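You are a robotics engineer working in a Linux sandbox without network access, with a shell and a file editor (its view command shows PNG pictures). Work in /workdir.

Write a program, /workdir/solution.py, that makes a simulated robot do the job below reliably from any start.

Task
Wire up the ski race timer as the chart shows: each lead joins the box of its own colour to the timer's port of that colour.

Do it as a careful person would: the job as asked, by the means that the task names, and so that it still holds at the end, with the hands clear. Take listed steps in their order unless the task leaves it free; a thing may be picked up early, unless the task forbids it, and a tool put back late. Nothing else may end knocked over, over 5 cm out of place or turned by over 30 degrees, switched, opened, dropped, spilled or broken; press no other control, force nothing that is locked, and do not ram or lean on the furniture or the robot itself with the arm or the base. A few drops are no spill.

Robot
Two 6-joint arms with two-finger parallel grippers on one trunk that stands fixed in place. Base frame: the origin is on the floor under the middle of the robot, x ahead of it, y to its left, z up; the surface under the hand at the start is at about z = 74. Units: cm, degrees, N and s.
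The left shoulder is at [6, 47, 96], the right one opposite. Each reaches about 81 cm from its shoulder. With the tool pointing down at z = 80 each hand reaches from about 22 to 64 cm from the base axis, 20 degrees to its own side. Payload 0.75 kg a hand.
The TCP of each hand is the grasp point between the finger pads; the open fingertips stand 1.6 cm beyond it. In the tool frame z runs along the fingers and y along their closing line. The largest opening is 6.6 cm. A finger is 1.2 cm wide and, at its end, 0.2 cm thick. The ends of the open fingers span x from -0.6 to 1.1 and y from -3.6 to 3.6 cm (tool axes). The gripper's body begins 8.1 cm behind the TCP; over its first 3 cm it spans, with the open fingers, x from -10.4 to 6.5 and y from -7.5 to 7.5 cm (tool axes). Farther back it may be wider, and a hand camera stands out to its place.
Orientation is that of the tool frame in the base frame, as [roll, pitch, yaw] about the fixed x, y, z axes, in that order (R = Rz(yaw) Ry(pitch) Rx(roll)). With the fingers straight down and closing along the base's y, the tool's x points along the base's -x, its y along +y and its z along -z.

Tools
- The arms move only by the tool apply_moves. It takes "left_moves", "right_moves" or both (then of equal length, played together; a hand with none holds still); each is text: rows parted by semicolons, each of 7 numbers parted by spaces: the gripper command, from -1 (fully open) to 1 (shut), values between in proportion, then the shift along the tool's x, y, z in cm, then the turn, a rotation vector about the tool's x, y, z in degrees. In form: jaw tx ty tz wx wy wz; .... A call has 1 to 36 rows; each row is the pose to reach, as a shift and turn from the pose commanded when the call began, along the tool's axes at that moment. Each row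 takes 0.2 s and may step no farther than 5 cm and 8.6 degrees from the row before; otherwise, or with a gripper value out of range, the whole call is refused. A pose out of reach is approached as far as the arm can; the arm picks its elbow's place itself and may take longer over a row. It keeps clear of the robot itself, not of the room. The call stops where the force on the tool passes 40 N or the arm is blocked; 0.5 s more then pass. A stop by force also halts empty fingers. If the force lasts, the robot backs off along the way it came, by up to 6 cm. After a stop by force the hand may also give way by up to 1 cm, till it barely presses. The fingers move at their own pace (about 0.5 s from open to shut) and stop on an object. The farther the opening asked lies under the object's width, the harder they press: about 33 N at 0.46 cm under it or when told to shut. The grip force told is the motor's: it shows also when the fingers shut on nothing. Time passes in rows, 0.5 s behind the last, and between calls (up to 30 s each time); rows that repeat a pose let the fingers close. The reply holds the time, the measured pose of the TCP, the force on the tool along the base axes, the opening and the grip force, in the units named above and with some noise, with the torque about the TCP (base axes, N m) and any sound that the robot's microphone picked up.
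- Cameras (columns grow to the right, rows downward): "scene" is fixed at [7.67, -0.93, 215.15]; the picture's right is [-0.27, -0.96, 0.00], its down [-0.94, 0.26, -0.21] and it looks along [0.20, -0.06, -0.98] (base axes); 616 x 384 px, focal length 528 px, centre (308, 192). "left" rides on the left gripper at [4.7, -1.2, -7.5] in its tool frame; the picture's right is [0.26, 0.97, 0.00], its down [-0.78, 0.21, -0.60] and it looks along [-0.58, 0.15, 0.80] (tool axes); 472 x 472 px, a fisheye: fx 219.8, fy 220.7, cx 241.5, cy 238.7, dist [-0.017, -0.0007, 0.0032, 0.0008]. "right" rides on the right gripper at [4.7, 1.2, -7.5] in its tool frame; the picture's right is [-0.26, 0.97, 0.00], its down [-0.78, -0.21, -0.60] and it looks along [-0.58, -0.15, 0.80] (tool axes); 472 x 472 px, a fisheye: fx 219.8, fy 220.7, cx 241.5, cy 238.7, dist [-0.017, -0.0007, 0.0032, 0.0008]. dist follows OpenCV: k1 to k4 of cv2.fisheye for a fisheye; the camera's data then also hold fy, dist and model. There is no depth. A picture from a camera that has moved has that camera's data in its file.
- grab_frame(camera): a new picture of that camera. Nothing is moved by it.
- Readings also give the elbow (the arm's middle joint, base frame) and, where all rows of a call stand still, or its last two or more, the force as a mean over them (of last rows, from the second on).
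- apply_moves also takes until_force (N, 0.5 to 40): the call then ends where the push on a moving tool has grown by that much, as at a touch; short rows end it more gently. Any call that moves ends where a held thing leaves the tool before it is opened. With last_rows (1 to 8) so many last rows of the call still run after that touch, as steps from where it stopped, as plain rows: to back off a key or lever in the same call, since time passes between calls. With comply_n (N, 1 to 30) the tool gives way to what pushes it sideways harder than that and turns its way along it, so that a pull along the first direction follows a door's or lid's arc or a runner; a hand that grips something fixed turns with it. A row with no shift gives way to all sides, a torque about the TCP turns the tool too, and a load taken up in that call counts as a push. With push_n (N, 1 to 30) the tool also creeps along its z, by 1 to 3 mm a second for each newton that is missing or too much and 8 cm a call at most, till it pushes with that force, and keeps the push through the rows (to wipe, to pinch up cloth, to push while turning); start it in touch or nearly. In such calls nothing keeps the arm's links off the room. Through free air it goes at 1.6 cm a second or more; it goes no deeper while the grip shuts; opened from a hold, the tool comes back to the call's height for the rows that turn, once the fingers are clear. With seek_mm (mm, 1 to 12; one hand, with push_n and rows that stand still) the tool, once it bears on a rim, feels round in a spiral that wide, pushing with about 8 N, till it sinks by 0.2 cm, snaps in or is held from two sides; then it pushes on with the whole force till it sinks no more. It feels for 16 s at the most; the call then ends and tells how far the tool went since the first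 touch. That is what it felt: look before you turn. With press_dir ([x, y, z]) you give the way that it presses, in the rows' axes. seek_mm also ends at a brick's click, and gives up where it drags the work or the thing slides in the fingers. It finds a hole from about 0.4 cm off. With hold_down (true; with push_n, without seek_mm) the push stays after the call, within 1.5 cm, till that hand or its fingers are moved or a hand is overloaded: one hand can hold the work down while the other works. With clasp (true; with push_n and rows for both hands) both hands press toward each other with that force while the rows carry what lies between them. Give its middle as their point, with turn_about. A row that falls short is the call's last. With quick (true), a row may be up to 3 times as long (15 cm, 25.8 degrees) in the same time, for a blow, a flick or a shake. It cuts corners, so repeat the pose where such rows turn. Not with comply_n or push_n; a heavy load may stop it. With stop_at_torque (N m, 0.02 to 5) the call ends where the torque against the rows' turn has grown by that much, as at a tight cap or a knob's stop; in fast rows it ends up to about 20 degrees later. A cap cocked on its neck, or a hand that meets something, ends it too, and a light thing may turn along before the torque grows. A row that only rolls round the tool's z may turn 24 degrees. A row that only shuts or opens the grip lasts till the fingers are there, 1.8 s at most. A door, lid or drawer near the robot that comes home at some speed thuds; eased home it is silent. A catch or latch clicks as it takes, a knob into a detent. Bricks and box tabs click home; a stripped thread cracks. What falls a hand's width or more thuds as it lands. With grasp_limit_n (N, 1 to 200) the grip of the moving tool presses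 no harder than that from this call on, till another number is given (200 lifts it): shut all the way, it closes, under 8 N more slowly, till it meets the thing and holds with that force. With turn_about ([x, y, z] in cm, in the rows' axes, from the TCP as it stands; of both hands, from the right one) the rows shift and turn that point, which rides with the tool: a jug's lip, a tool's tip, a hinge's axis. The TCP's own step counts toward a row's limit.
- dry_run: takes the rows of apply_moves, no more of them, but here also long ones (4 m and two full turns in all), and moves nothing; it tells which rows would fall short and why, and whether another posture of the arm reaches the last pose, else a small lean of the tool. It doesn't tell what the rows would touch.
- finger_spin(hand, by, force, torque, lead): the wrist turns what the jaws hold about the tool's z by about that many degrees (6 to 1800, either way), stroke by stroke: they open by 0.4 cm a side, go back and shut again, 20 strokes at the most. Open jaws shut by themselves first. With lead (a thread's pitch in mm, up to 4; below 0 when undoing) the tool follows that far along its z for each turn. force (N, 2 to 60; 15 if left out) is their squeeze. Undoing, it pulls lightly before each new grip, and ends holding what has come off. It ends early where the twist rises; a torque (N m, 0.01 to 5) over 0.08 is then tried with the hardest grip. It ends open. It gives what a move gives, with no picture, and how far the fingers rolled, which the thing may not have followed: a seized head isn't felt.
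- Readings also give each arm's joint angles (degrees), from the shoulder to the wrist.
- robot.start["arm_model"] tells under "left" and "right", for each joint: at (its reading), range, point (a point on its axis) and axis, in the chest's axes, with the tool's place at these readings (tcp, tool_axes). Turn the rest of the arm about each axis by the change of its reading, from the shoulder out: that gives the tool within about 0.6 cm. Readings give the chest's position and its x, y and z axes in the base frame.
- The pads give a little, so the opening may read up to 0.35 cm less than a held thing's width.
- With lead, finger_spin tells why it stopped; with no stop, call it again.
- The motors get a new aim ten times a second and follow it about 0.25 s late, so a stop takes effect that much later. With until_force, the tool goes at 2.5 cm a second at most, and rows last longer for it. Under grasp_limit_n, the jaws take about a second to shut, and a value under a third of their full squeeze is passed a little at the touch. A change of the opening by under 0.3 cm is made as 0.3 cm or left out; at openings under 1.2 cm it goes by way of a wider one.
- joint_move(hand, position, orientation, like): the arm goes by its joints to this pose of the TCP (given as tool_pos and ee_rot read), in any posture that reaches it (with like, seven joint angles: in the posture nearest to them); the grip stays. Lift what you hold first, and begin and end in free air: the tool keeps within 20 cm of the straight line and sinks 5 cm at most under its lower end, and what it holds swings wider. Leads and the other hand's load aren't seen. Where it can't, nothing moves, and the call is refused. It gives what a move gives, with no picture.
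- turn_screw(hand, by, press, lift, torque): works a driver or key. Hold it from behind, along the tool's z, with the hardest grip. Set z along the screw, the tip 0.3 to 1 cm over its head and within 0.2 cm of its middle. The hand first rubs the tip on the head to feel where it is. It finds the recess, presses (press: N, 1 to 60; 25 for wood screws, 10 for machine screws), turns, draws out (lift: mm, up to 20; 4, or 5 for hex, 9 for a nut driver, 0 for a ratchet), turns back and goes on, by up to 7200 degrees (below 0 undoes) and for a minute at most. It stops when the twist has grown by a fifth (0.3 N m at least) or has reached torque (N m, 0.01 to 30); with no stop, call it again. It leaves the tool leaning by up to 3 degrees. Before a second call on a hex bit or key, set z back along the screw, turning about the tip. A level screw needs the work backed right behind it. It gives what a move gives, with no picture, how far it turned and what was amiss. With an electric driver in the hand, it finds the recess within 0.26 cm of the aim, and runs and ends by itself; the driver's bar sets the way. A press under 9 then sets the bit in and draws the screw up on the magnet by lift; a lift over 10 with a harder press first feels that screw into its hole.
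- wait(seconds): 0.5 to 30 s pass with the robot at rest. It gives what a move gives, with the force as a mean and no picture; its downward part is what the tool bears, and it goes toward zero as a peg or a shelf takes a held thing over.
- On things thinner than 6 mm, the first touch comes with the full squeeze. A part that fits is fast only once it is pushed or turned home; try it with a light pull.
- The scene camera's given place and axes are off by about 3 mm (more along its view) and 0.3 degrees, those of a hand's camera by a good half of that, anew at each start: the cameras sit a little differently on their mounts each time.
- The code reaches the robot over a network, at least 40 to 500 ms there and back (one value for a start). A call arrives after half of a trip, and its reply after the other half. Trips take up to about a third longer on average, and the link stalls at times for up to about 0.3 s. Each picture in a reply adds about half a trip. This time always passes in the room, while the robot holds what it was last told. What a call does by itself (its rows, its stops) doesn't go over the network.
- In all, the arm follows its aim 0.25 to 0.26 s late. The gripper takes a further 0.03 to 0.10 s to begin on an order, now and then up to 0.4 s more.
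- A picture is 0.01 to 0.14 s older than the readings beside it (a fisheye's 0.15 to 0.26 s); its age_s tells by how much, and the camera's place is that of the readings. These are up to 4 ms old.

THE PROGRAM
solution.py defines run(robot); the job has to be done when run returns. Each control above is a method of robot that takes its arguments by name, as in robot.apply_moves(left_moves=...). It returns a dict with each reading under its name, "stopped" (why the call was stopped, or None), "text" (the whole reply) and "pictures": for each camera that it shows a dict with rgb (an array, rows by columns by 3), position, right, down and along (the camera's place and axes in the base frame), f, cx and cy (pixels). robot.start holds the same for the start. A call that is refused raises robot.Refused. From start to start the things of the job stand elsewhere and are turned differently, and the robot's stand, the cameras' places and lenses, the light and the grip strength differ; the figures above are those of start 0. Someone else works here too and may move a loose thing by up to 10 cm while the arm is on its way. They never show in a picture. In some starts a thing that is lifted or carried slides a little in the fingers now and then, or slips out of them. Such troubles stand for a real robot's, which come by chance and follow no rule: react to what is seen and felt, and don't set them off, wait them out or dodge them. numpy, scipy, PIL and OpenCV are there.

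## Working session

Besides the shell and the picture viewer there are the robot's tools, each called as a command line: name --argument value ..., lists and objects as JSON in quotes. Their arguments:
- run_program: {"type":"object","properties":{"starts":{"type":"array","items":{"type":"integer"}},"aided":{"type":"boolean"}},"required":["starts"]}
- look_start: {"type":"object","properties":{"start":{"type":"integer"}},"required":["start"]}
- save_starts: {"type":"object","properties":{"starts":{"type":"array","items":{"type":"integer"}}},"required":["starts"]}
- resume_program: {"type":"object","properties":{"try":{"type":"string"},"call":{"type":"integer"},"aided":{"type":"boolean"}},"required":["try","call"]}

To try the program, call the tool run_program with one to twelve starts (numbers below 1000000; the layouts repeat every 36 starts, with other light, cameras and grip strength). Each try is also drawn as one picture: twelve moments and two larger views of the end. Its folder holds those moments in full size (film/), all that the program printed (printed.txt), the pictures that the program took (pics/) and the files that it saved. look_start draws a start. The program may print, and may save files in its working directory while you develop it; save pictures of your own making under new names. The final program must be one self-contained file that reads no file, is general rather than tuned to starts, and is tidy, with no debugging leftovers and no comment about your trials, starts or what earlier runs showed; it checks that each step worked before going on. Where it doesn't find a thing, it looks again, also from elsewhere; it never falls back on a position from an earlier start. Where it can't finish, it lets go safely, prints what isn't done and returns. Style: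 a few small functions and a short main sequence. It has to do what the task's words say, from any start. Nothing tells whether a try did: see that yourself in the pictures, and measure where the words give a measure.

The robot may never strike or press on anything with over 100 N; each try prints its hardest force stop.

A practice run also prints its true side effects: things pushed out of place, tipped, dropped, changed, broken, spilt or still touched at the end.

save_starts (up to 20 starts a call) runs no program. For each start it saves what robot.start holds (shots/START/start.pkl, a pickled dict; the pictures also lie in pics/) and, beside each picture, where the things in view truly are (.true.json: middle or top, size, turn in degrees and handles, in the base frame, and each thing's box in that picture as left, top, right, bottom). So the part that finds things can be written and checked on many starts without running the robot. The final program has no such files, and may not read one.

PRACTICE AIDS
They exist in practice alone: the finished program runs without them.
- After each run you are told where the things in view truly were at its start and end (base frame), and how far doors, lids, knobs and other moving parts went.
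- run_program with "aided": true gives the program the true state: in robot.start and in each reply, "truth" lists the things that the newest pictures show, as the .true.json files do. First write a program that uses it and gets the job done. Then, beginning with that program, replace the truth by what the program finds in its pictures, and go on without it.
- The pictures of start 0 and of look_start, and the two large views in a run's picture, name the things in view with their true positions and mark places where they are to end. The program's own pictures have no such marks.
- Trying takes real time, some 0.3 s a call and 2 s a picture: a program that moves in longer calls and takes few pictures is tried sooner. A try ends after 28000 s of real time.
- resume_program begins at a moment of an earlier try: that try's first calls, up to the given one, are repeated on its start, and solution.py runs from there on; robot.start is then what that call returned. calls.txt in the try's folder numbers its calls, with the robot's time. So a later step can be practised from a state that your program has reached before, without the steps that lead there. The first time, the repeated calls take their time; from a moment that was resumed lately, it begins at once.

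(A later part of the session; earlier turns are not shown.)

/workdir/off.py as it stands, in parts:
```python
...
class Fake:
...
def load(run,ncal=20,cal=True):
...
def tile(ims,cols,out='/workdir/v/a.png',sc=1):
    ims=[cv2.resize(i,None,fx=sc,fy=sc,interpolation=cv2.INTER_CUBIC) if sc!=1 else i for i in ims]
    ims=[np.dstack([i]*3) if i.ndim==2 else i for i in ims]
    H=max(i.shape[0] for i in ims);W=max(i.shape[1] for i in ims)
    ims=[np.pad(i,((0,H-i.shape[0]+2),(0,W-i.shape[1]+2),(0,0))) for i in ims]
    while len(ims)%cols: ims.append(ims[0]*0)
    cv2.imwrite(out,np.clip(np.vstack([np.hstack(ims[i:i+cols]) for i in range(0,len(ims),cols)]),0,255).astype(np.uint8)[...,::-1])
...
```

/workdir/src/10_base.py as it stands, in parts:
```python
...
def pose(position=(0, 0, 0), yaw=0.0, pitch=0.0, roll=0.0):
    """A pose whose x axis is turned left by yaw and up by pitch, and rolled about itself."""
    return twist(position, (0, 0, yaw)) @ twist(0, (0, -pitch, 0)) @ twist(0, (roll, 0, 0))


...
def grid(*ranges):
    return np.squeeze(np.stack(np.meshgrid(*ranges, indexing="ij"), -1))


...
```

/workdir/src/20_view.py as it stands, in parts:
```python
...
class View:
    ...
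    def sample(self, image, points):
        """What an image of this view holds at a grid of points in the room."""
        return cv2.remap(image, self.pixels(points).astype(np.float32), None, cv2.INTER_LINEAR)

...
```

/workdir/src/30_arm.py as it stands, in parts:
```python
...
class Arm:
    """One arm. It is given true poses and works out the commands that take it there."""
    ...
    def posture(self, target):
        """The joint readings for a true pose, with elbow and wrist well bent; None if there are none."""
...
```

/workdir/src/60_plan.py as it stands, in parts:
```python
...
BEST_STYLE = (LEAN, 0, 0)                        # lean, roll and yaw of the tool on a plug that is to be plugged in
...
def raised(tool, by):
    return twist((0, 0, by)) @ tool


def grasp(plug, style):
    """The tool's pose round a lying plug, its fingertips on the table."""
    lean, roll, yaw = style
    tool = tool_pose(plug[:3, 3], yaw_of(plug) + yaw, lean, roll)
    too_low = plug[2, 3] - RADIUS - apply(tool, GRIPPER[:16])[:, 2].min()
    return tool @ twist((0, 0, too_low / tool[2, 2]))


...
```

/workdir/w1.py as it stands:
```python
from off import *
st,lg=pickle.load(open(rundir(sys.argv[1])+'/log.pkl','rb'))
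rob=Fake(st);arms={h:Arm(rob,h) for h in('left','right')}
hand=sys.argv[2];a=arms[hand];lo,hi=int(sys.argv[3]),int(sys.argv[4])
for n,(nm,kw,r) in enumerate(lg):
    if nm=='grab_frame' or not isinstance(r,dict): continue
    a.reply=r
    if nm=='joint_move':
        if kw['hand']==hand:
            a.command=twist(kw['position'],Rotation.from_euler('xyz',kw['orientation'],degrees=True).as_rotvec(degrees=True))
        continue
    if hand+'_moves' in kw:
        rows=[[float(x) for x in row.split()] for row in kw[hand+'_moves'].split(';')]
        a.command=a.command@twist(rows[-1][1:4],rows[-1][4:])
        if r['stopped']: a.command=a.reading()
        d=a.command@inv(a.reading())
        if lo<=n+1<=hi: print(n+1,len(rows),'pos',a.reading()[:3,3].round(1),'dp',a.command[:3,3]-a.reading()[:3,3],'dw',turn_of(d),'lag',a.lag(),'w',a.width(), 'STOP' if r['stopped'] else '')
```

```bash
cd /workdir && python3 w1.py 019 right 40 112 | cut -c1-170;  python3 - <<'E'
import pickle,re,collections
st,lg=pickle.load(open('/workdir/runs/019_start2/log.pkl','rb'))
print(lg[77][2]['text'][-900:])
print(lg[104][2]['right hand out of reach, approached as far as the arm can'])
print(lg[866][2]['text'][-1200:])
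E
```

```text
40 11 pos [ 36.  -38.   93.9] dp [ 0.09 -0.12  0.79] dw [ 0.56 -1.37  0.02] lag [-0.48 -1.44  0.01  0.59 -0.07 -0.87] w 6.6 
42 7 pos [ 34.  -30.  100.3] dp [0.18 0.22 0.33] dw [ 0.42 -0.55 -0.08] lag [ 0.16 -0.03 -0.51 -0.03 -0.12  0.26] w 6.6 
44 4 pos [ 31. -38. 101.] dp [ 0.14 -0.01  0.93] dw [ 0.74 -1.6  -0.03] lag [-0.25 -1.22 -0.7   0.17  0.17 -0.25] w 6.6 
45 9 pos [ 39.8 -17.3 100.4] dp [0.04 0.12 0.7 ] dw [ 0.61 -0.87 -0.05] lag [ 0.12 -0.64 -0.39 -0.09 -0.04  0.18] w 6.6 
50 24 pos [ 39.  -21.6  82.5] dp [-0.03  0.11 -0.04] dw [-0.03 -0.3   0.2 ] lag [ 0.22  0.02  0.07  0.16 -0.32 -0.31] w 6.6 
52 2 pos [ 38.7 -21.6  79.6] dp [0.54 0.4  0.31] dw [ 0.54 -0.84 -0.02] lag [ 0.15  0.09 -0.86  0.47 -0.12 -0.3 ] w 2.5 
53 2 pos [ 38.7 -21.4  78.4] dp [0.47 0.25 0.36] dw [ 0.21 -0.64 -0.07] lag [ 0.1  -0.16 -0.74 -0.28 -0.01  0.47] w 2.5 
54 2 pos [ 38.6 -21.6  77.7] dp [0.55 0.28 0.36] dw [ 0.44 -0.64 -0.15] lag [ 0.   -0.06 -0.84  0.06  0.09  0.18] w 2.5 
55 4 pos [ 38.7 -21.6  76.2] dp [ 0.53  0.23 -0.14] dw [ 0.35 -1.03 -0.21] lag [ 0.06  0.56 -0.58  1.36 -0.73 -1.44] w 2.35 
56 3 pos [ 39.  -21.5  76.2] dp [ 0.23  0.14 -0.15] dw [-0.09 -0.39 -0.14] lag [ 0.18  0.38 -0.39  0.26 -0.48 -0.13] w 1.36 
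57 5 pos [ 38.6 -21.6  82.4] dp [0.72 0.5  1.93] dw [ 1.23 -2.73  0.1 ] lag [ 0.24 -2.44 -0.45  0.11 -0.15 -0.01] w 1.36 
58 29 pos [37.8 -3.7 81.2] dp [0.02 0.25 0.21] dw [ 0.28 -0.37  0.24] lag [ 0.18 -0.06 -0.25 -0.21 -0.11  0.06] w 1.34 
60 4 pos [40.7 -4.  80.3] dp [0.05 0.3  0.29] dw [ 0.18 -0.43  0.26] lag [ 0.2  -0.01 -0.49 -0.29  0.15  0.03] w 1.34 
61 2 pos [42.1 -4.2 79.5] dp [0.49 0.42 0.72] dw [ 0.95 -0.55 -0.04] lag [-0.22 -0.17 -1.07  0.13  0.04 -0.3 ] w 1.34 
62 2 pos [43.  -4.  79.4] dp [0.49 0.44 0.83] dw [ 0.97 -0.9  -0.11] lag [-0.1  -0.27 -0.99 -0.3   0.02  0.16] w 1.34 
63 2 pos [43.5 -3.6 79.5] dp [0.51 0.26 0.77] dw [ 0.83 -0.87 -0.12] lag [-0.21 -0.38 -0.63 -0.38 -0.11  0.17] w 1.34 
64 2 pos [44.  -3.7 79.4] dp [0.47 0.27 0.75] dw [ 0.81 -0.94 -0.09] lag [-0.14 -0.39 -0.53 -0.5  -0.19  0.29] w 1.34 
66 2 pos [44.2 -3.7 79.3] dp [0.53 0.22 0.79] dw [ 0.8  -0.99 -0.15] lag [-0.21 -0.43 -0.53 -0.55 -0.16  0.31] w 1.34 
67 2 pos [44.5 -3.8 79.2] dp [0.52 0.27 0.86] dw [ 0.89 -0.74 -0.32] lag [-0.24 -0.37 -0.87 -0.11  0.13  0.09] w 1.34 
68 2 pos [44.5 -3.7 79.2] dp [0.77 0.17 0.83] dw [ 0.8  -0.93 -0.05] lag [-0.47 -0.28 -0.92 -0.31 -0.1  -0.27] w 1.34 
69 10 pos [45.1 -3.8 79.3] dp [ 0.6  -0.07  1.01] dw [ 1.1  -0.79 -1.58] lag [-0.42 -0.77 -0.39 -0.3   0.33  1.29] w 1.34 
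70 3 pos [45.4 -3.8 79.3] dp [ 1.5  -0.56  1.19] dw [ 0.7  -1.3  -1.13] lag [-1.34 -0.69 -0.73 -0.71  0.14  0.06] w 1.36 
71 3 pos [45.6 -3.8 79.3] dp [ 2.21 -1.06  1.44] dw [ 0.83 -2.05 -1.6 ] lag [-2.05 -0.94 -0.49 -1.52 -0.31  0.44] w 1.34 
72 3 pos [46.  -3.8 79.3] dp [ 2.83 -1.44  1.68] dw [ 0.83 -2.19 -2.37] lag [-2.7  -0.83 -1.16 -1.46  0.15  0.3 ] w 1.34 
73 3 pos [46.1 -3.8 79.3] dp [ 3.7  -2.    1.89] dw [ 0.74 -3.02 -2.54] lag [-3.55 -0.86 -1.24 -2.31 -0.3   0.19] w 1.34 
74 3 pos [46.3 -3.7 79.3] dp [ 4.38 -2.52  2.18] dw [ 0.98 -3.39 -3.27] lag [-4.33 -1.06 -1.32 -2.51 -0.43  0.29] w 1.34 
75 3 pos [46.4 -3.7 79.3] dp [ 5.06 -2.98  2.42] dw [ 1.11 -3.86 -3.56] lag [-5.07 -1.16 -1.45 -2.8  -0.73  0.06] w 1.34 
76 3 pos [46.6 -3.6 79.3] dp [ 5.63 -3.51  2.66] dw [ 1.08 -4.1  -4.14] lag [-5.76 -1.28 -1.62 -2.93 -0.63 -0.05] w 1.34 
77 3 pos [47.1 -3.7 79.3] dp [ 5.97 -4.01  2.91] dw [ 1.47 -3.99 -5.12] lag [-6.35 -1.61 -1.5  -2.59 -0.57  0.18] w 1.34 
78 3 pos [47.4 -3.8 79.2] dp [0. 0. 0.] dw [-0.  0. -0.] lag [-0.  0. -0.  0.  0. -0.] w 1.34 STOP
79 3 pos [47.4 -3.7 79.2] dp [0.4  0.46 1.56] dw [ 1.31 -1.17  0.1 ] lag [-0.01 -1.26 -0.39 -0.21 -0.11  0.03] w 1.34 
80 3 pos [47.5 -3.6 79.5] dp [0.25 0.32 1.3 ] dw [ 1.09 -0.74  0.06] lag [-0.04 -1.19 -0.11  0.08 -0.07 -0.12] w 2.55 
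81 9 pos [44.4 -3.3 94.2] dp [0.04 0.19 1.83] dw [ 1.38 -1.02  0.13] lag [ 0.09 -1.43 -0.67 -0.01  0.34 -0.21] w 2.55 
82 7 pos [ 40.  -17.6 101.5] dp [-0.08 -0.07  0.67] dw [ 0.08 -0.43 -0.25] lag [ 0.1  -0.56 -0.46 -0.22  0.62  0.38] w 6.54 
87 12 pos [ 39.9 -17.   82.8] dp [-0.3  -0.42 -0.75] dw [-1.11  0.83 -0.22] lag [ 0.02  0.73  0.31  0.29  0.4  -0.2 ] w 6.54 
89 3 pos [ 39.8 -17.5  79.8] dp [-0.46 -0.5  -0.99] dw [-1.3   0.97 -0.17] lag [0.12 1.03 0.43 0.03 0.32 0.13] w 2.55 
90 2 pos [ 39.8 -17.7  78.1] dp [-0.64 -0.44 -0.88] dw [-1.52  1.18  0.01] lag [ 0.35  0.84  0.35  1.35  0.65 -1.22] w 2.55 
91 2 pos [ 39.5 -17.9  77.2] dp [-0.42 -0.38 -0.73] dw [-1.22  0.76 -0.2 ] lag [ 0.26  0.81  0.2   0.5   0.6  -0.27] w 2.55 
92 6 pos [ 39.6 -17.9  75.8] dp [-0.42 -0.35 -1.08] dw [-1.24  1.18  0.05] lag [ 0.09  1.39 -0.12  1.23  0.14 -1.23] w 2.52 
93 3 pos [ 39.6 -17.7  75.8] dp [-0.36 -0.54 -1.09] dw [-1.33  1.17 -0.19] lag [-0.09  1.35  0.02  1.05  0.2  -1.02] w 1.36 
94 8 pos [ 39.5 -17.5  82.6] dp [0.31 0.2  0.99] dw [ 0.48 -0.6  -0.08] lag [-0.08 -1.04 -0.57  0.93  0.7  -1.14] w 1.38 
95 11 pos [35.1  1.2 79.4] dp [-0.32 -0.27 -1.06] dw [-1.01  0.93  0.21] lag [ 0.02  1.01  0.01  0.98  0.18 -0.94] w 1.34 
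96 2 pos [35.3  1.4 76.7] dp [ 0.03 -0.1  -0.69] dw [-0.34  0.44 -0.23] lag [-0.13  0.91 -0.38  0.37 -0.05 -0.16] w 1.34 
97 3 pos [35.5  1.3 75.5] dp [-0.06 -0.13 -0.68] dw [-0.41  0.33 -0.54] lag [ 0.05  0.83 -0.25 -0.41  0.08  0.95] w 1.34 
98 3 pos [35.6  1.3 75.5] dp [-0.23 -0.14 -0.68] dw [-0.45  0.81  0.1 ] lag [-0.05  0.7  -0.11  1.43  0.02 -1.26] w 2.47 
99 6 pos [34.9  1.4 87.8] dp [0.28 0.33 1.73] dw [ 1.47 -0.33 -0.25] lag [-0.21 -1.25 -1.01  0.76  0.78 -0.48] w 2.45 
100 9 pos [ 39.6 -17.4 100.9] dp [0.06 0.06 1.19] dw [ 0.4  -1.2  -0.45] lag [ 0.2  -0.8  -1.09 -0.45  0.67  0.71] w 6.6 
105 23 pos [21.7 -7.5 83.8] dp [-0.44 -0.41 -1.65] dw [-1.32  1.02 -0.22] lag [ 0.13  1.94  0.75  0.55 -0.89 -0.68] w 6.58 
109 3 pos [21.6 -7.6 83.4] dp [-0.3  -0.31 -1.23] dw [-1.02  1.03 -0.02] lag [-0.01  1.65  0.3   0.38 -0.26 -0.52] w 2.5 
110 5 pos [21.4 -7.4 91.1] dp [0.24 0.24 0.49] dw [ 0.84 -0.51 -0.07] lag [-0.1  -0.36 -0.47  0.17 -0.03 -0.18] w 2.5 
111 11 pos [ 34.6 -23.9  97.1] dp [ 0.25 -0.13  0.34] dw [-0.01 -1.13 -0.41] lag [-0.   -0.55  0.   -0.75 -0.4   0.6 ] w 6.58 
left_mean force: [1.8, -0.55, -0.24]
left_torque: [0.07, 0.14, 0.07]
left_width: 6.6
left_grip_force: 0.0
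left_joint angles: [20.3, -16.7, 0.0, 117.8, -0.7, 77.7, 19.2]
left_elbow: [3.3, 48.0, 126.4]
right_tool_pos: [47.4, -3.75, 79.22]
right_ee_rot: [177.0, 28.2, 174.0]
right_contact_force: [-3.9, -6.4, -0.5]
right_mean force: [-35.79, -8.2, -1.9]
right_torque: [0.13, -0.09, 0.08]
right_width: 1.34
right_grip_force: 33.6
right_joint angles: [53.6, 50.6, 0.0, 66.4, -30.2, 49.2, 76.0]
right_elbow: [22.01, -25.31, 110.39]
right joints allow a turn about the tool's z of: [100.0, -250.0]
chest position: [0.01, 0.01, 96.01]
chest axes: [[1.0, 0.0, 0.0], [0.0, 1.0, 0.0], [0.0, 0.0, 1.0]]
heard: snap
stops so far: 1, the hardest at 40 N
stopped in row 3 (right hand): the force on the tool passed its limit at 40 N (the readings are from after the stop); the commanded pose is now the measured one
row 22 (row 22: the arm would meet the robot's body; short by 0.7 cm and 0.0 degrees)
time_s: 1695.2
left_tool_pos: [31.68, 37.83, 100.99]
left_ee_rot: [-178.5, 3.6, 178.2]
left_contact_force: [0.8, -0.4, 1.0]
left_mean force: [-0.58, 0.39, 0.13]
left_torque: [0.02, -0.02, 0.01]
left_width: 6.56
left_grip_force: 0.1
left_joint angles: [19.4, -18.0, 0.0, 118.4, 0.3, 75.7, 17.5]
left_elbow: [2.62, 48.2, 126.4]
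right_tool_pos: [47.88, -37.93, 80.03]
right_ee_rot: [-167.0, 28.3, -172.5]
right_contact_force: [14.9, 2.7, -0.7]
right_mean force: [-38.1, -0.73, 8.47]
right_torque: [-0.08, -0.31, -0.17]
right_width: 0.49
right_grip_force: 33.3
right_joint angles: [21.0, 22.3, 0.0, 121.9, -61.1, 21.9, 71.7]
right_elbow: [21.8, -40.99, 121.51]
right joints allow a turn about the tool's z of: [100.0, -240.0]
chest position: [0.03, 0.01, 96.0]
chest axes: [[1.0, 0.0001, -0.0002], [-0.0001, 1.0, -0.0001], [0.0002, 0.0001, 1.0]]
stops so far: 10, the hardest at 40 N
stopped in row 3 (right hand): the force on the tool passed its limit at 40 N (the readings are from after the stop); the commanded pose is now the measured one
```

```bash
cd /workdir && cat > w2.py <<'E'
from off import *
arms,views,lg=load(sys.argv[1])
ns=[int(x) for x in sys.argv[2:]]
def rgbmap(vs,xs=(16,56),ys=(-50,50),z=75.0,cell=0.1):
    pts=grid(np.arange(*xs,cell),np.arange(*ys,cell),z);tot=0;ws=1e-12
    for v in vs:
        ray=v.pose[:3,3]-pts;w=v.sample(v.arm.unhidden,pts)*np.maximum(ray[...,2],0)/norm(ray,axis=-1)**4
        w=w**3*1e12
        tot=tot+v.sample(v.rgb,pts)*w[...,None];ws=ws+w
    return (tot/ws[...,None])[::-1,::-1]
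ims=[]
for n in ns:
    vs=[v for v in views if v.n<=n][-2:]
    im=rgbmap(vs).astype(np.uint8).copy();cv2.putText(im,str([v.n for v in vs]),(3,14),0,.5,(255,255,255),1);ims.append(im)
tile(ims,2,sc=0.9)
E
python3 w2.py 019 48 85 103 114 130 202 713 777
```

```text
0.6536784741144415
```

View /workdir/v/a.png

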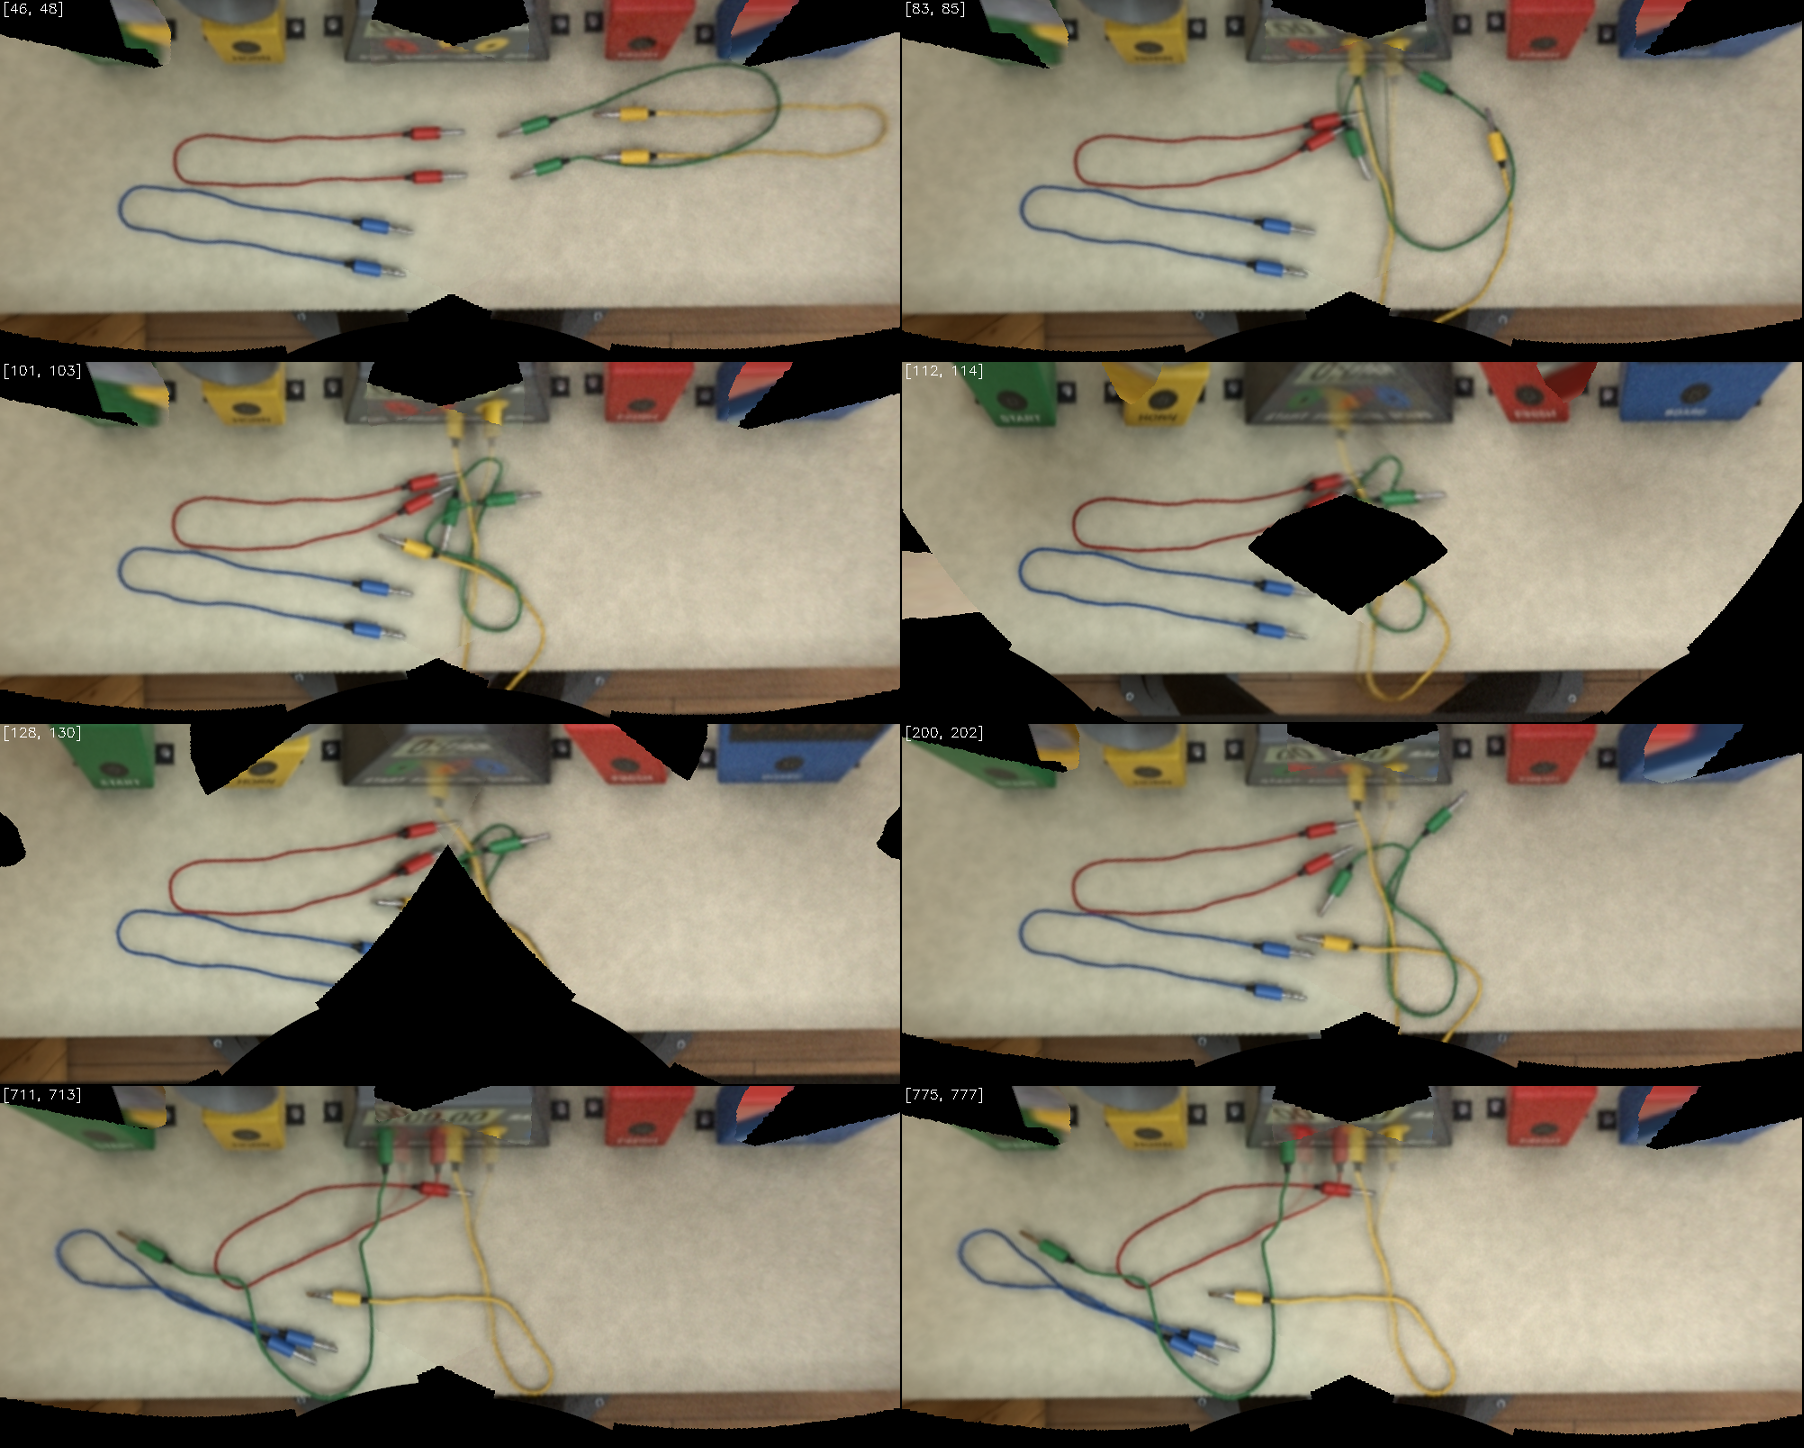

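```bash
cd /workdir && cat > w3.py <<'E'
import pickle,sys,json,cv2,numpy as np
from off import tile,grid
ims=[]
for s in range(int(sys.argv[1]),int(sys.argv[2])):
    st=pickle.load(open(f'shots/{s}/start.pkl','rb'));p=st['pictures']['scene']
    pts=grid(np.arange(18,60,0.14),np.arange(-58,58,0.14),74.5)-np.array(p['position'])
    z=pts@np.array(p['along']);uv=np.dstack([p['cx']+p['f']*(pts@np.array(p['right']))/z,p['cy']+p['f']*(pts@np.array(p['down']))/z]).astype(np.float32)
    im=cv2.remap(p['rgb'],uv,None,cv2.INTER_CUBIC)[::-1,::-1].copy();cv2.putText(im,str(s),(3,18),0,.7,(255,255,255),2);ims.append(im)
tile(ims,3,sc=.75)
E
python3 w3.py 0 18
```

```text
(no output)
```

View /workdir/v/a.png

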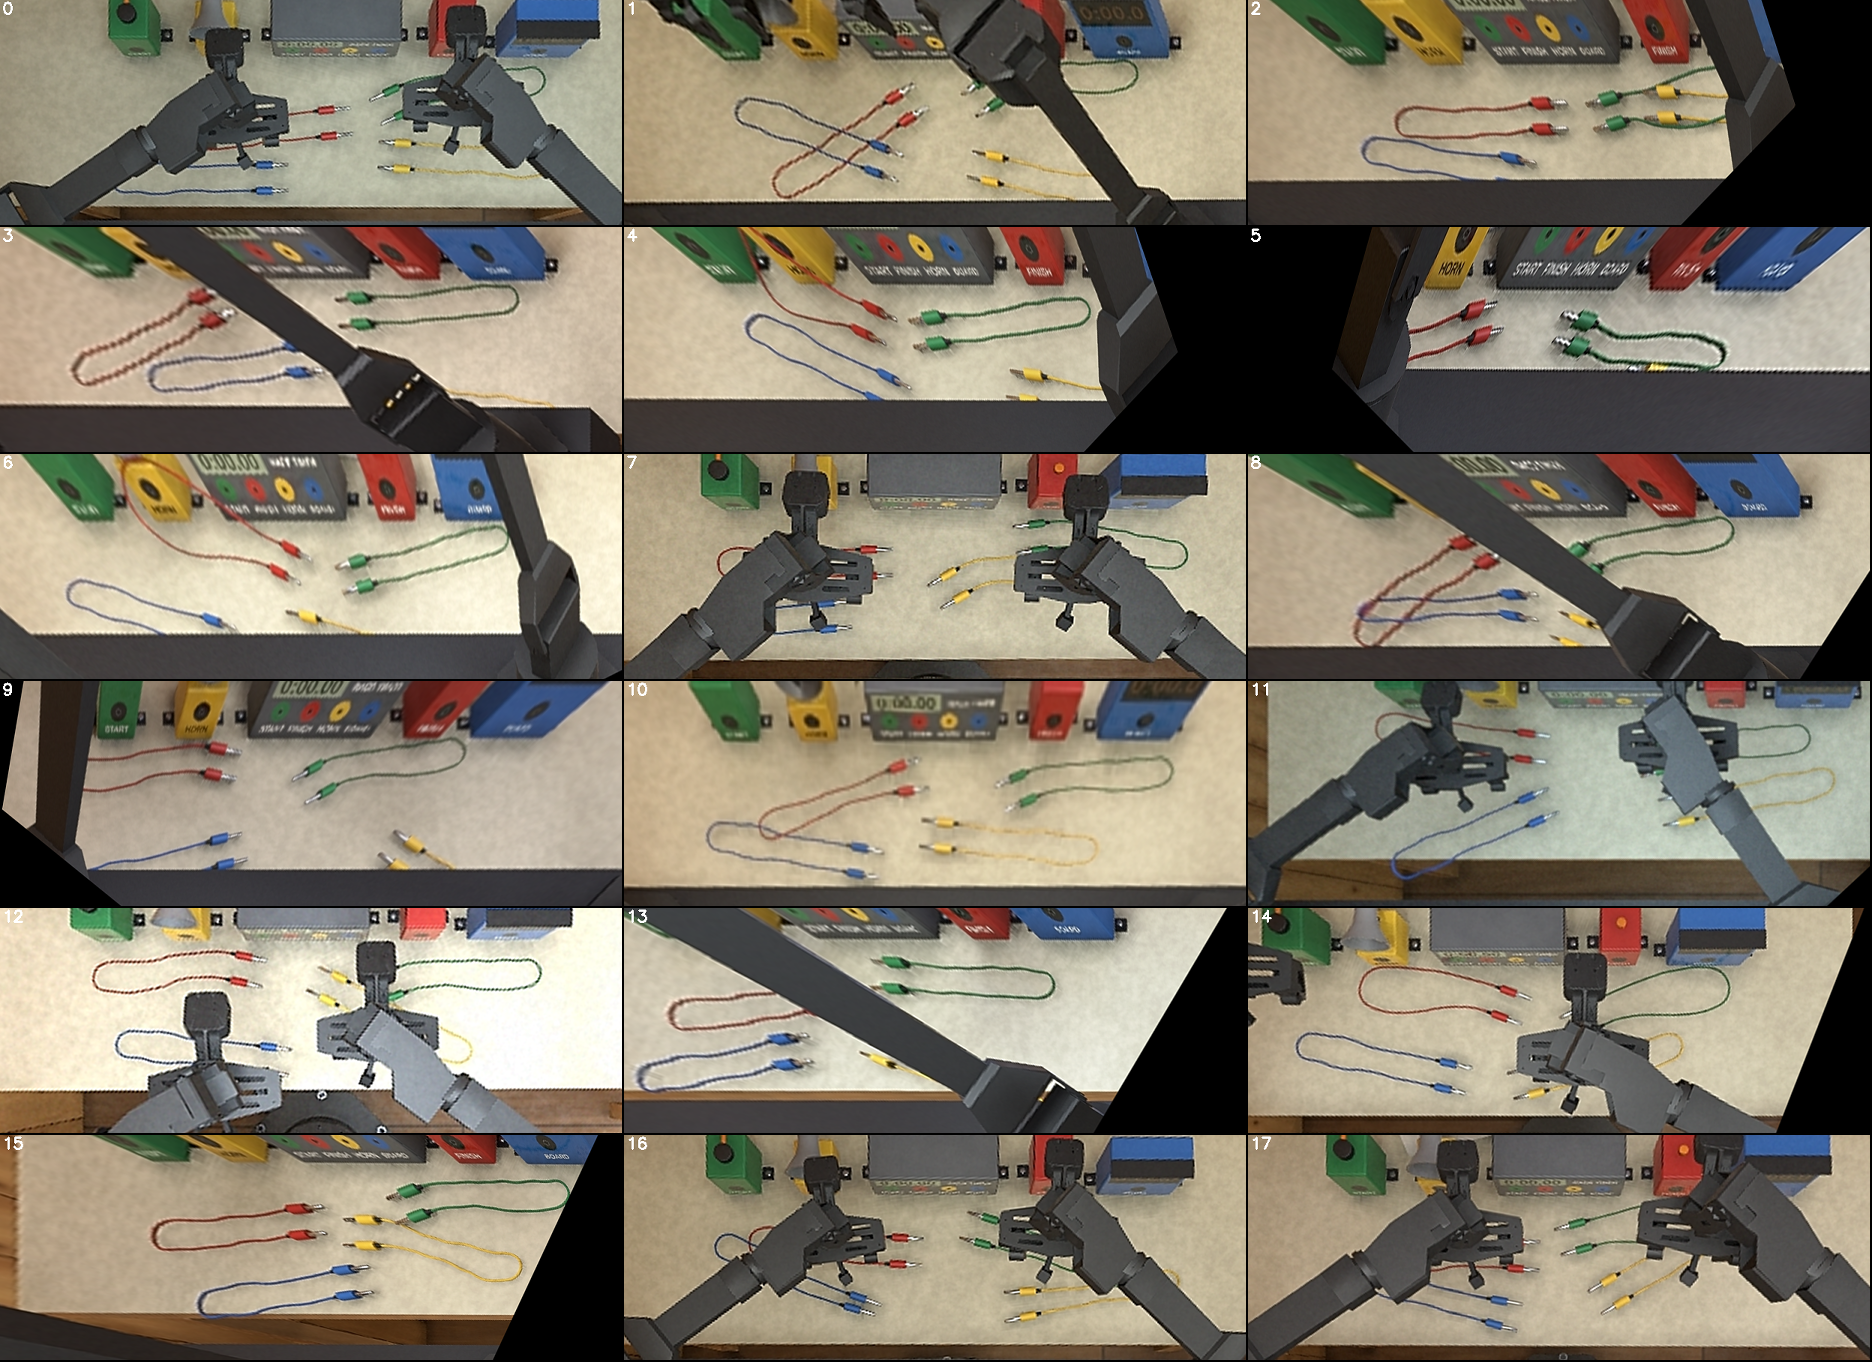

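```bash
cd /workdir && python3 w3.py 18 36; cp v/a.png v/b.png; cat > w4.py <<'E'
import pickle,sys,json,cv2,numpy as np
from off import tile,grid
ims=[]
for s in [int(x) for x in sys.argv[1:]]:
    st=pickle.load(open(f'shots/{s}/start.pkl','rb'))
    for h in ('left','right'):
        im=st['pictures'][h]['rgb'][::-1,::-1][150:].copy();cv2.putText(im,f'{s} {h}',(3,18),0,.7,(255,255,255),2);ims.append(im)
tile(ims,4,sc=1)
E
python3 w4.py 1 7 8 10 12 15 16 17
```

```text
(no output)
```

View /workdir/v/b.png

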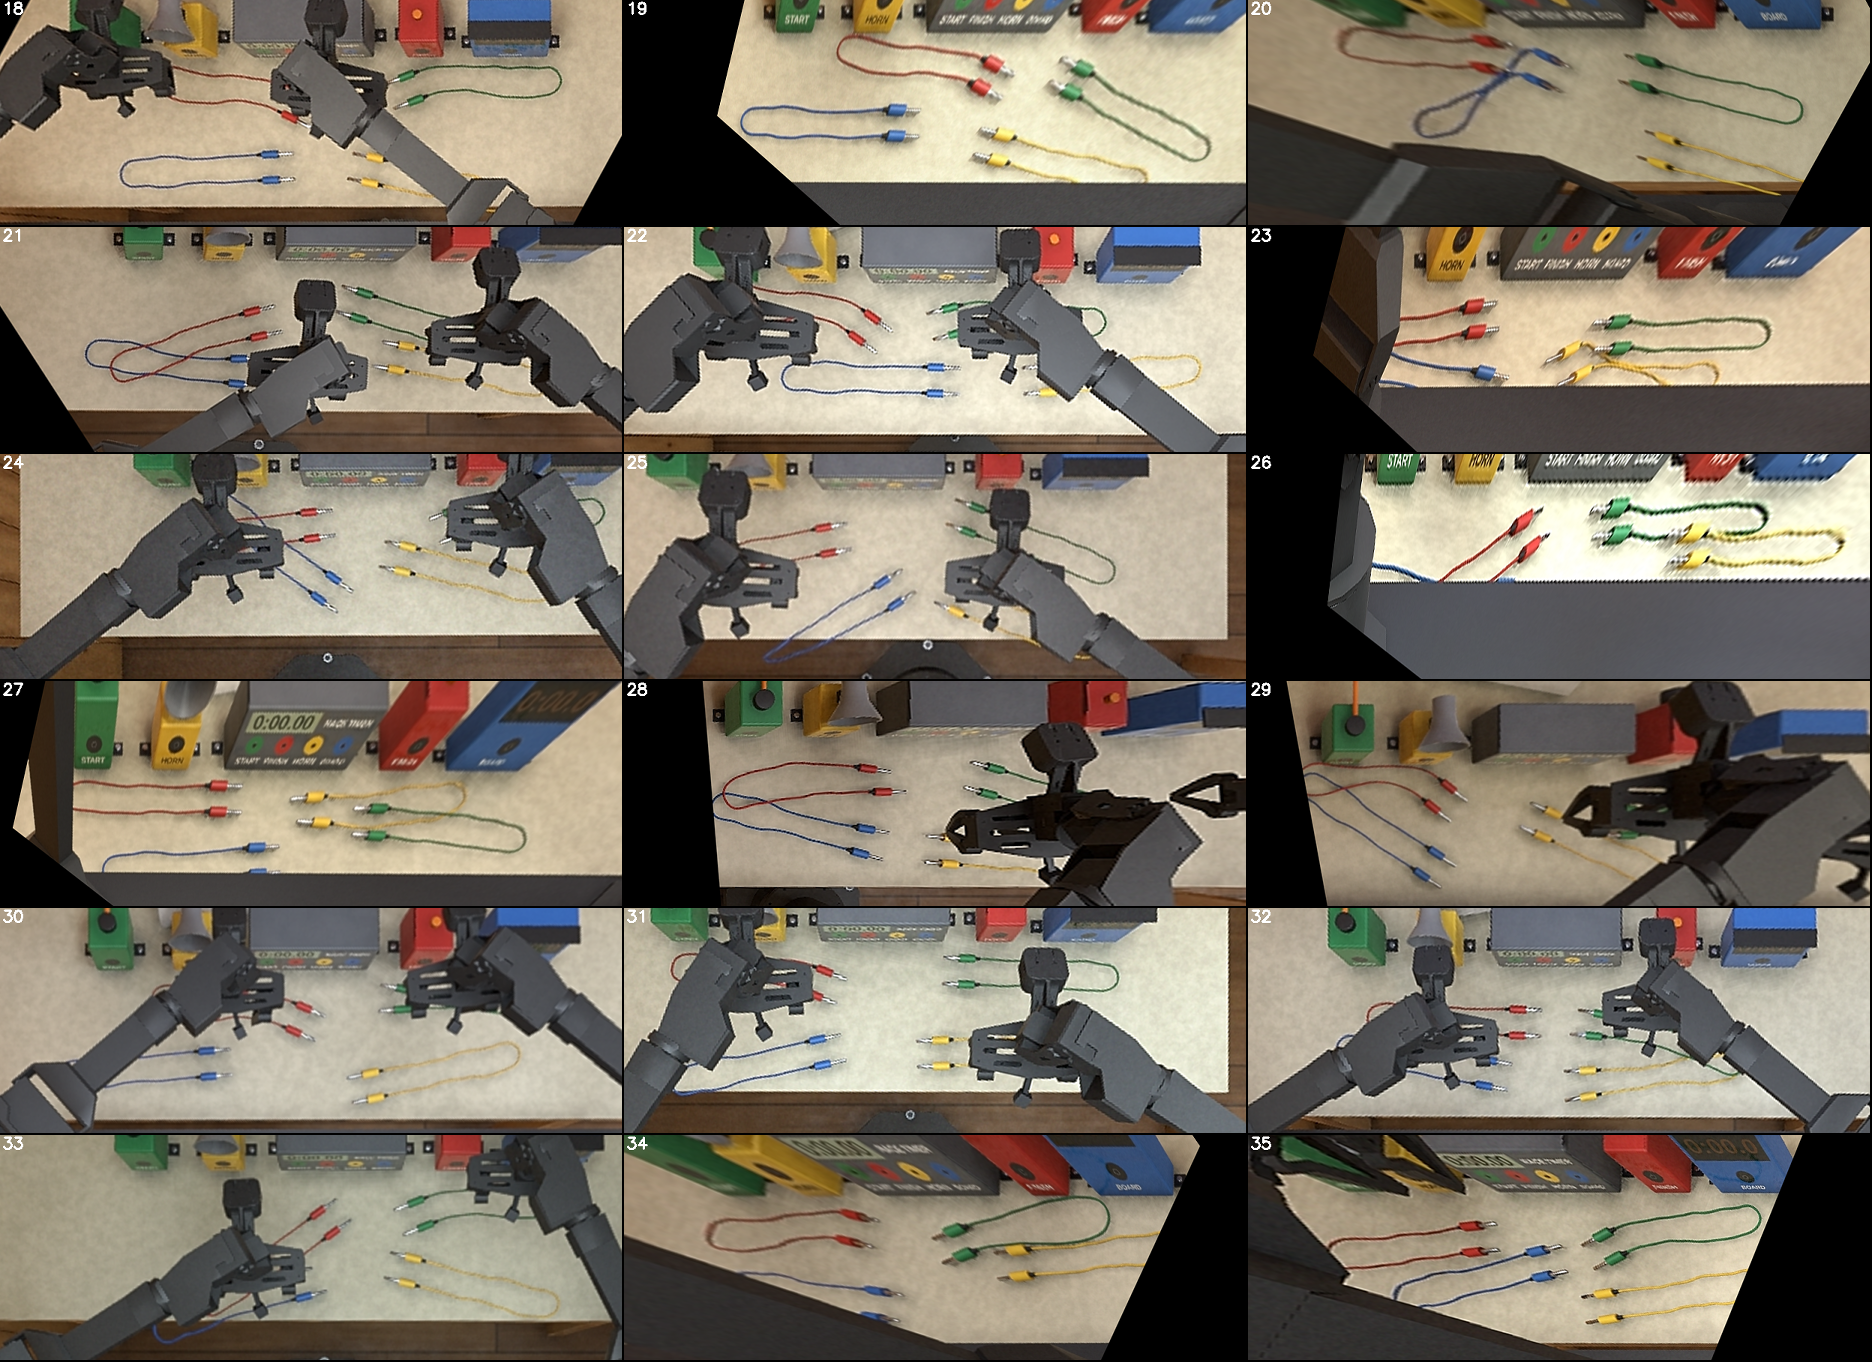

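View /workdir/v/a.png

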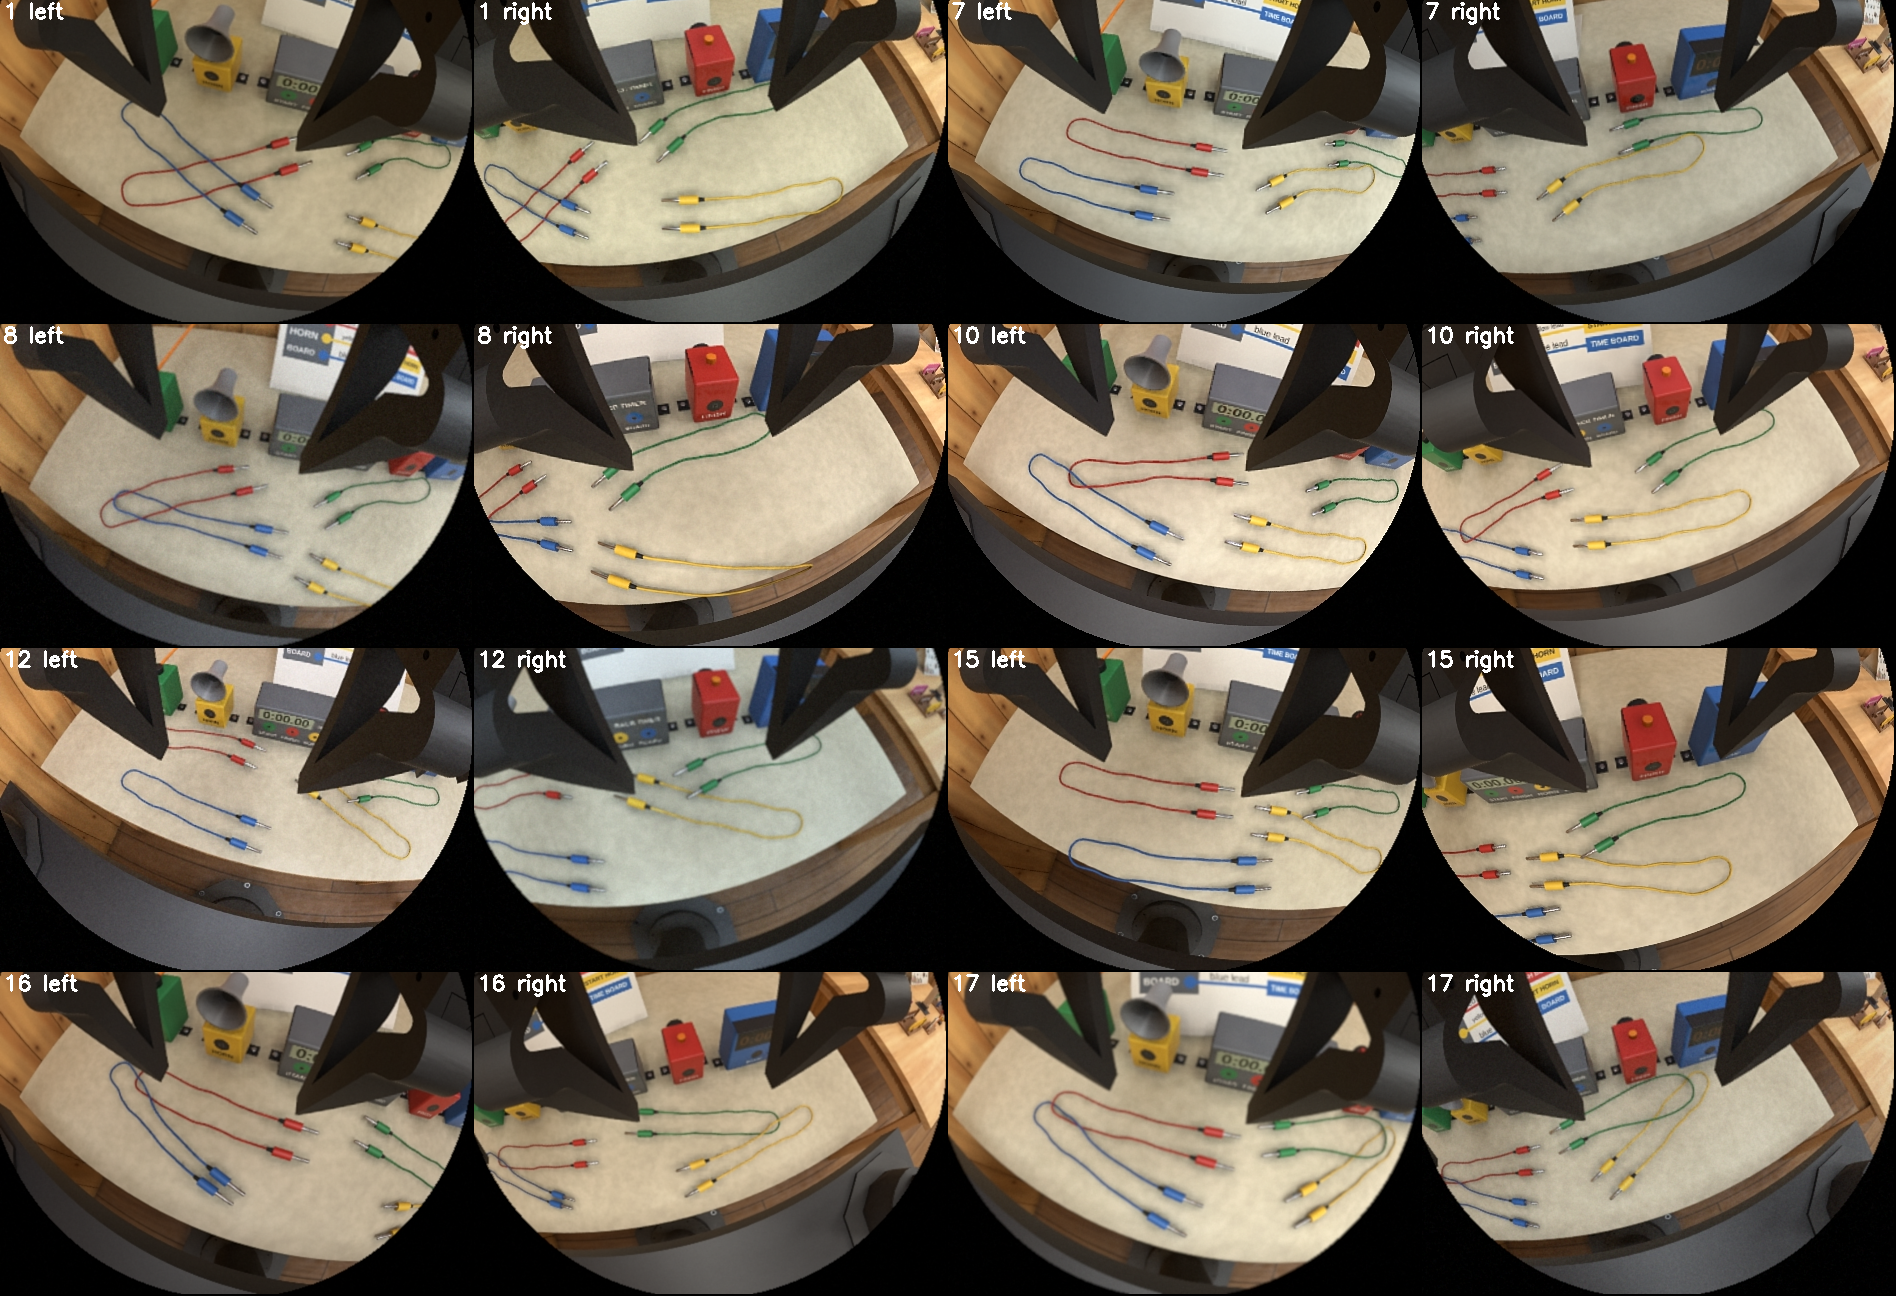

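```bash
cd /workdir && cat > w5.py <<'E'
from off import *
st=pickle.load(open('shots/2/start.pkl','rb'));rob=Fake(st);L,R=Arm(rob,'left'),Arm(rob,'right')
def ok(a,x,y,yaw,style=BEST_STYLE):
    t=grasp(pose((x,y,74.73),yaw),style);return all(a.posture(raised(t,b)) is not None for b in(13,0,6))
for x in (27,33,39,45):
    print('x',x)
    out=[]
    for yaw in range(-180,180,30):
        ys=[y for y in range(-36,50,2) if ok(L,x,y,yaw)]
        runs=[];
        for y in ys:
            if runs and y==runs[-1][1]+2: runs[-1][1]=y
            else: runs.append([y,y])
        out.append(f'{yaw}:{runs}')
    print(' ',' '.join(out))
print(L.limits)
E
time python3 w5.py
```

```text
x 27
  -180:[[0, 34]] -150:[[-6, 44]] -120:[[-12, 48]] -90:[[-16, 48]] -60:[[-16, -4], [46, 48]] -30:[[-14, 22]] 0:[[-8, 32]] 30:[[-4, 38]] 60:[[2, 48]] 90:[[4, 48]] 120:[[34, 48]] 150:[[4, 20]]
x 33
  -180:[[4, 34]] -150:[[-2, 48]] -120:[[-8, 48]] -90:[[-14, 48]] -60:[[-14, -2], [26, 48]] -30:[[-12, 12], [46, 48]] 0:[[-8, 36]] 30:[[-2, 48]] 60:[[4, 48]] 90:[[8, 48]] 120:[[24, 48]] 150:[[8, 16], [46, 48]]
x 39
  -180:[[10, 34]] -150:[[4, 48]] -120:[[-4, 48]] -90:[[-10, 48]] -60:[[-12, 2], [22, 48]] -30:[[-10, 8], [42, 48]] 0:[[-6, 34]] 30:[[0, 48]] 60:[[6, 48]] 90:[[12, 48]] 120:[[14, 48]] 150:[[14, 14], [42, 48]]
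x 45
  -180:[[18, 34]] -150:[[12, 48]] -120:[[2, 48]] -90:[[-4, 48]] -60:[[-8, 48]] -30:[[-6, 10], [42, 48]] 0:[[-2, 30]] 30:[[4, 48]] 60:[[10, 48]] 90:[[16, 48]] 120:[[20, 48]] 150:[[40, 48]]
[[-175.  175.]
 [-104.   70.]
 [   2.  178.]
 [-175.  175.]
 [-105.  126.]
 [-175.  175.]]
real	0m3.304s
user	0m3.468s
sys	0m0.032s
```

```bash
cd /workdir && cat shots/2/pics/*left*.true.json | head -c 1800; echo; ls shots/2/pics; python3 - <<'E'
import json,glob
for s in range(36):
    f=glob.glob(f'/workdir/shots/{s}/pics/*scene*.true.json')[0];t=json.load(open(f))
    if s==0: print([ (k) for k in (t if isinstance(t,dict) else [x.get('name') for x in t])])
E
```

```text
{"time_s": 0.0, "things": [{"name": "green lead", "centre": [42.6, -25.6, 74.4], "corners": [[37.9, -13.4, 74.7], [41.9, -36.4, 74.7], [47.8, -34.8, 74.2], [42.5, -12.0, 74.7]], "top_z": 74.7, "box": [29, 115, 109, 181]}, {"name": "green jack plug", "centre": [37.0, -10.2, 74.7], "size": [1.5, 1.5, 7.0], "yaw": 16.0, "tilt": 90, "foot_top_z": [73.9, 75.6], "box": [96, 128, 124, 141]}, {"name": "green jack plug", "centre": [41.6, -8.8, 74.7], "size": [1.5, 1.5, 7.0], "yaw": 17.0, "tilt": 90, "foot_top_z": [74.0, 75.5], "box": [99, 148, 127, 160]}, {"name": "red lead", "centre": [38.2, 18.3, 74.3], "corners": [[36.5, 30.2, 74.2], [36.1, 4.7, 74.7], [40.9, 4.9, 74.7], [39.9, 30.0, 74.2]], "top_z": 74.7, "box": [168, 135, 292, 186]}, {"name": "red jack plug", "centre": [36.2, 1.4, 74.7], "size": [1.5, 1.5, 7.0], "yaw": -178.0, "tilt": 90, "foot_top_z": [74.0, 75.5], "box": [140, 129, 173, 144]}, {"name": "red jack plug", "centre": [41.0, 1.6, 74.7], "size": [1.5, 1.5, 7.0], "yaw": 2.0, "tilt": 90, "foot_top_z": [74.0, 75.5], "box": [139, 152, 171, 166]}, {"name": "yellow lead", "centre": [40.9, -36.5, 74.3], "corners":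 [[38.3, -23.0, 74.7], [39.6, -48.4, 74.2], [42.9, -48.7, 74.2], [43.0, -22.9, 74.7]], "top_z": 74.7, "box": [5, 107, 79, 177]}, {"name": "yellow jack plug", "centre": [38.2, -19.7, 74.7], "size": [1.5, 1.5, 7.0], "yaw": -179.0, "tilt": 90, "foot_top_z": [73.9, 75.6], "box": [64, 127, 91, 146]}, {"name": "yellow jack plug", "centre": [43.0, -19.6, 74.7], "size": [1.5, 1.5, 7.0], "yaw": -179.0, "tilt": 90, "foot_top_z": [74.0, 75.5], "box": [66, 147, 90, 163]}, {"name": "blue lead", "centre": [31.2, 24.3, 74.3], "corners": [[26.5, 11.4, 74.7], [31.2, 10.5, 74.7], [34.8, 35.8, 74.2], [31.3, 36.3, 74.2]], "top_z": 74.7, "box": [202, 98, 326, 172]}, {"name": "blue
000_left.json
000_left.png
000_left.true.json
000_right.json
000_right.png
000_right.true.json
000_scene.json
000_scene.png
000_scene.true.json
['time_s', 'things']
```

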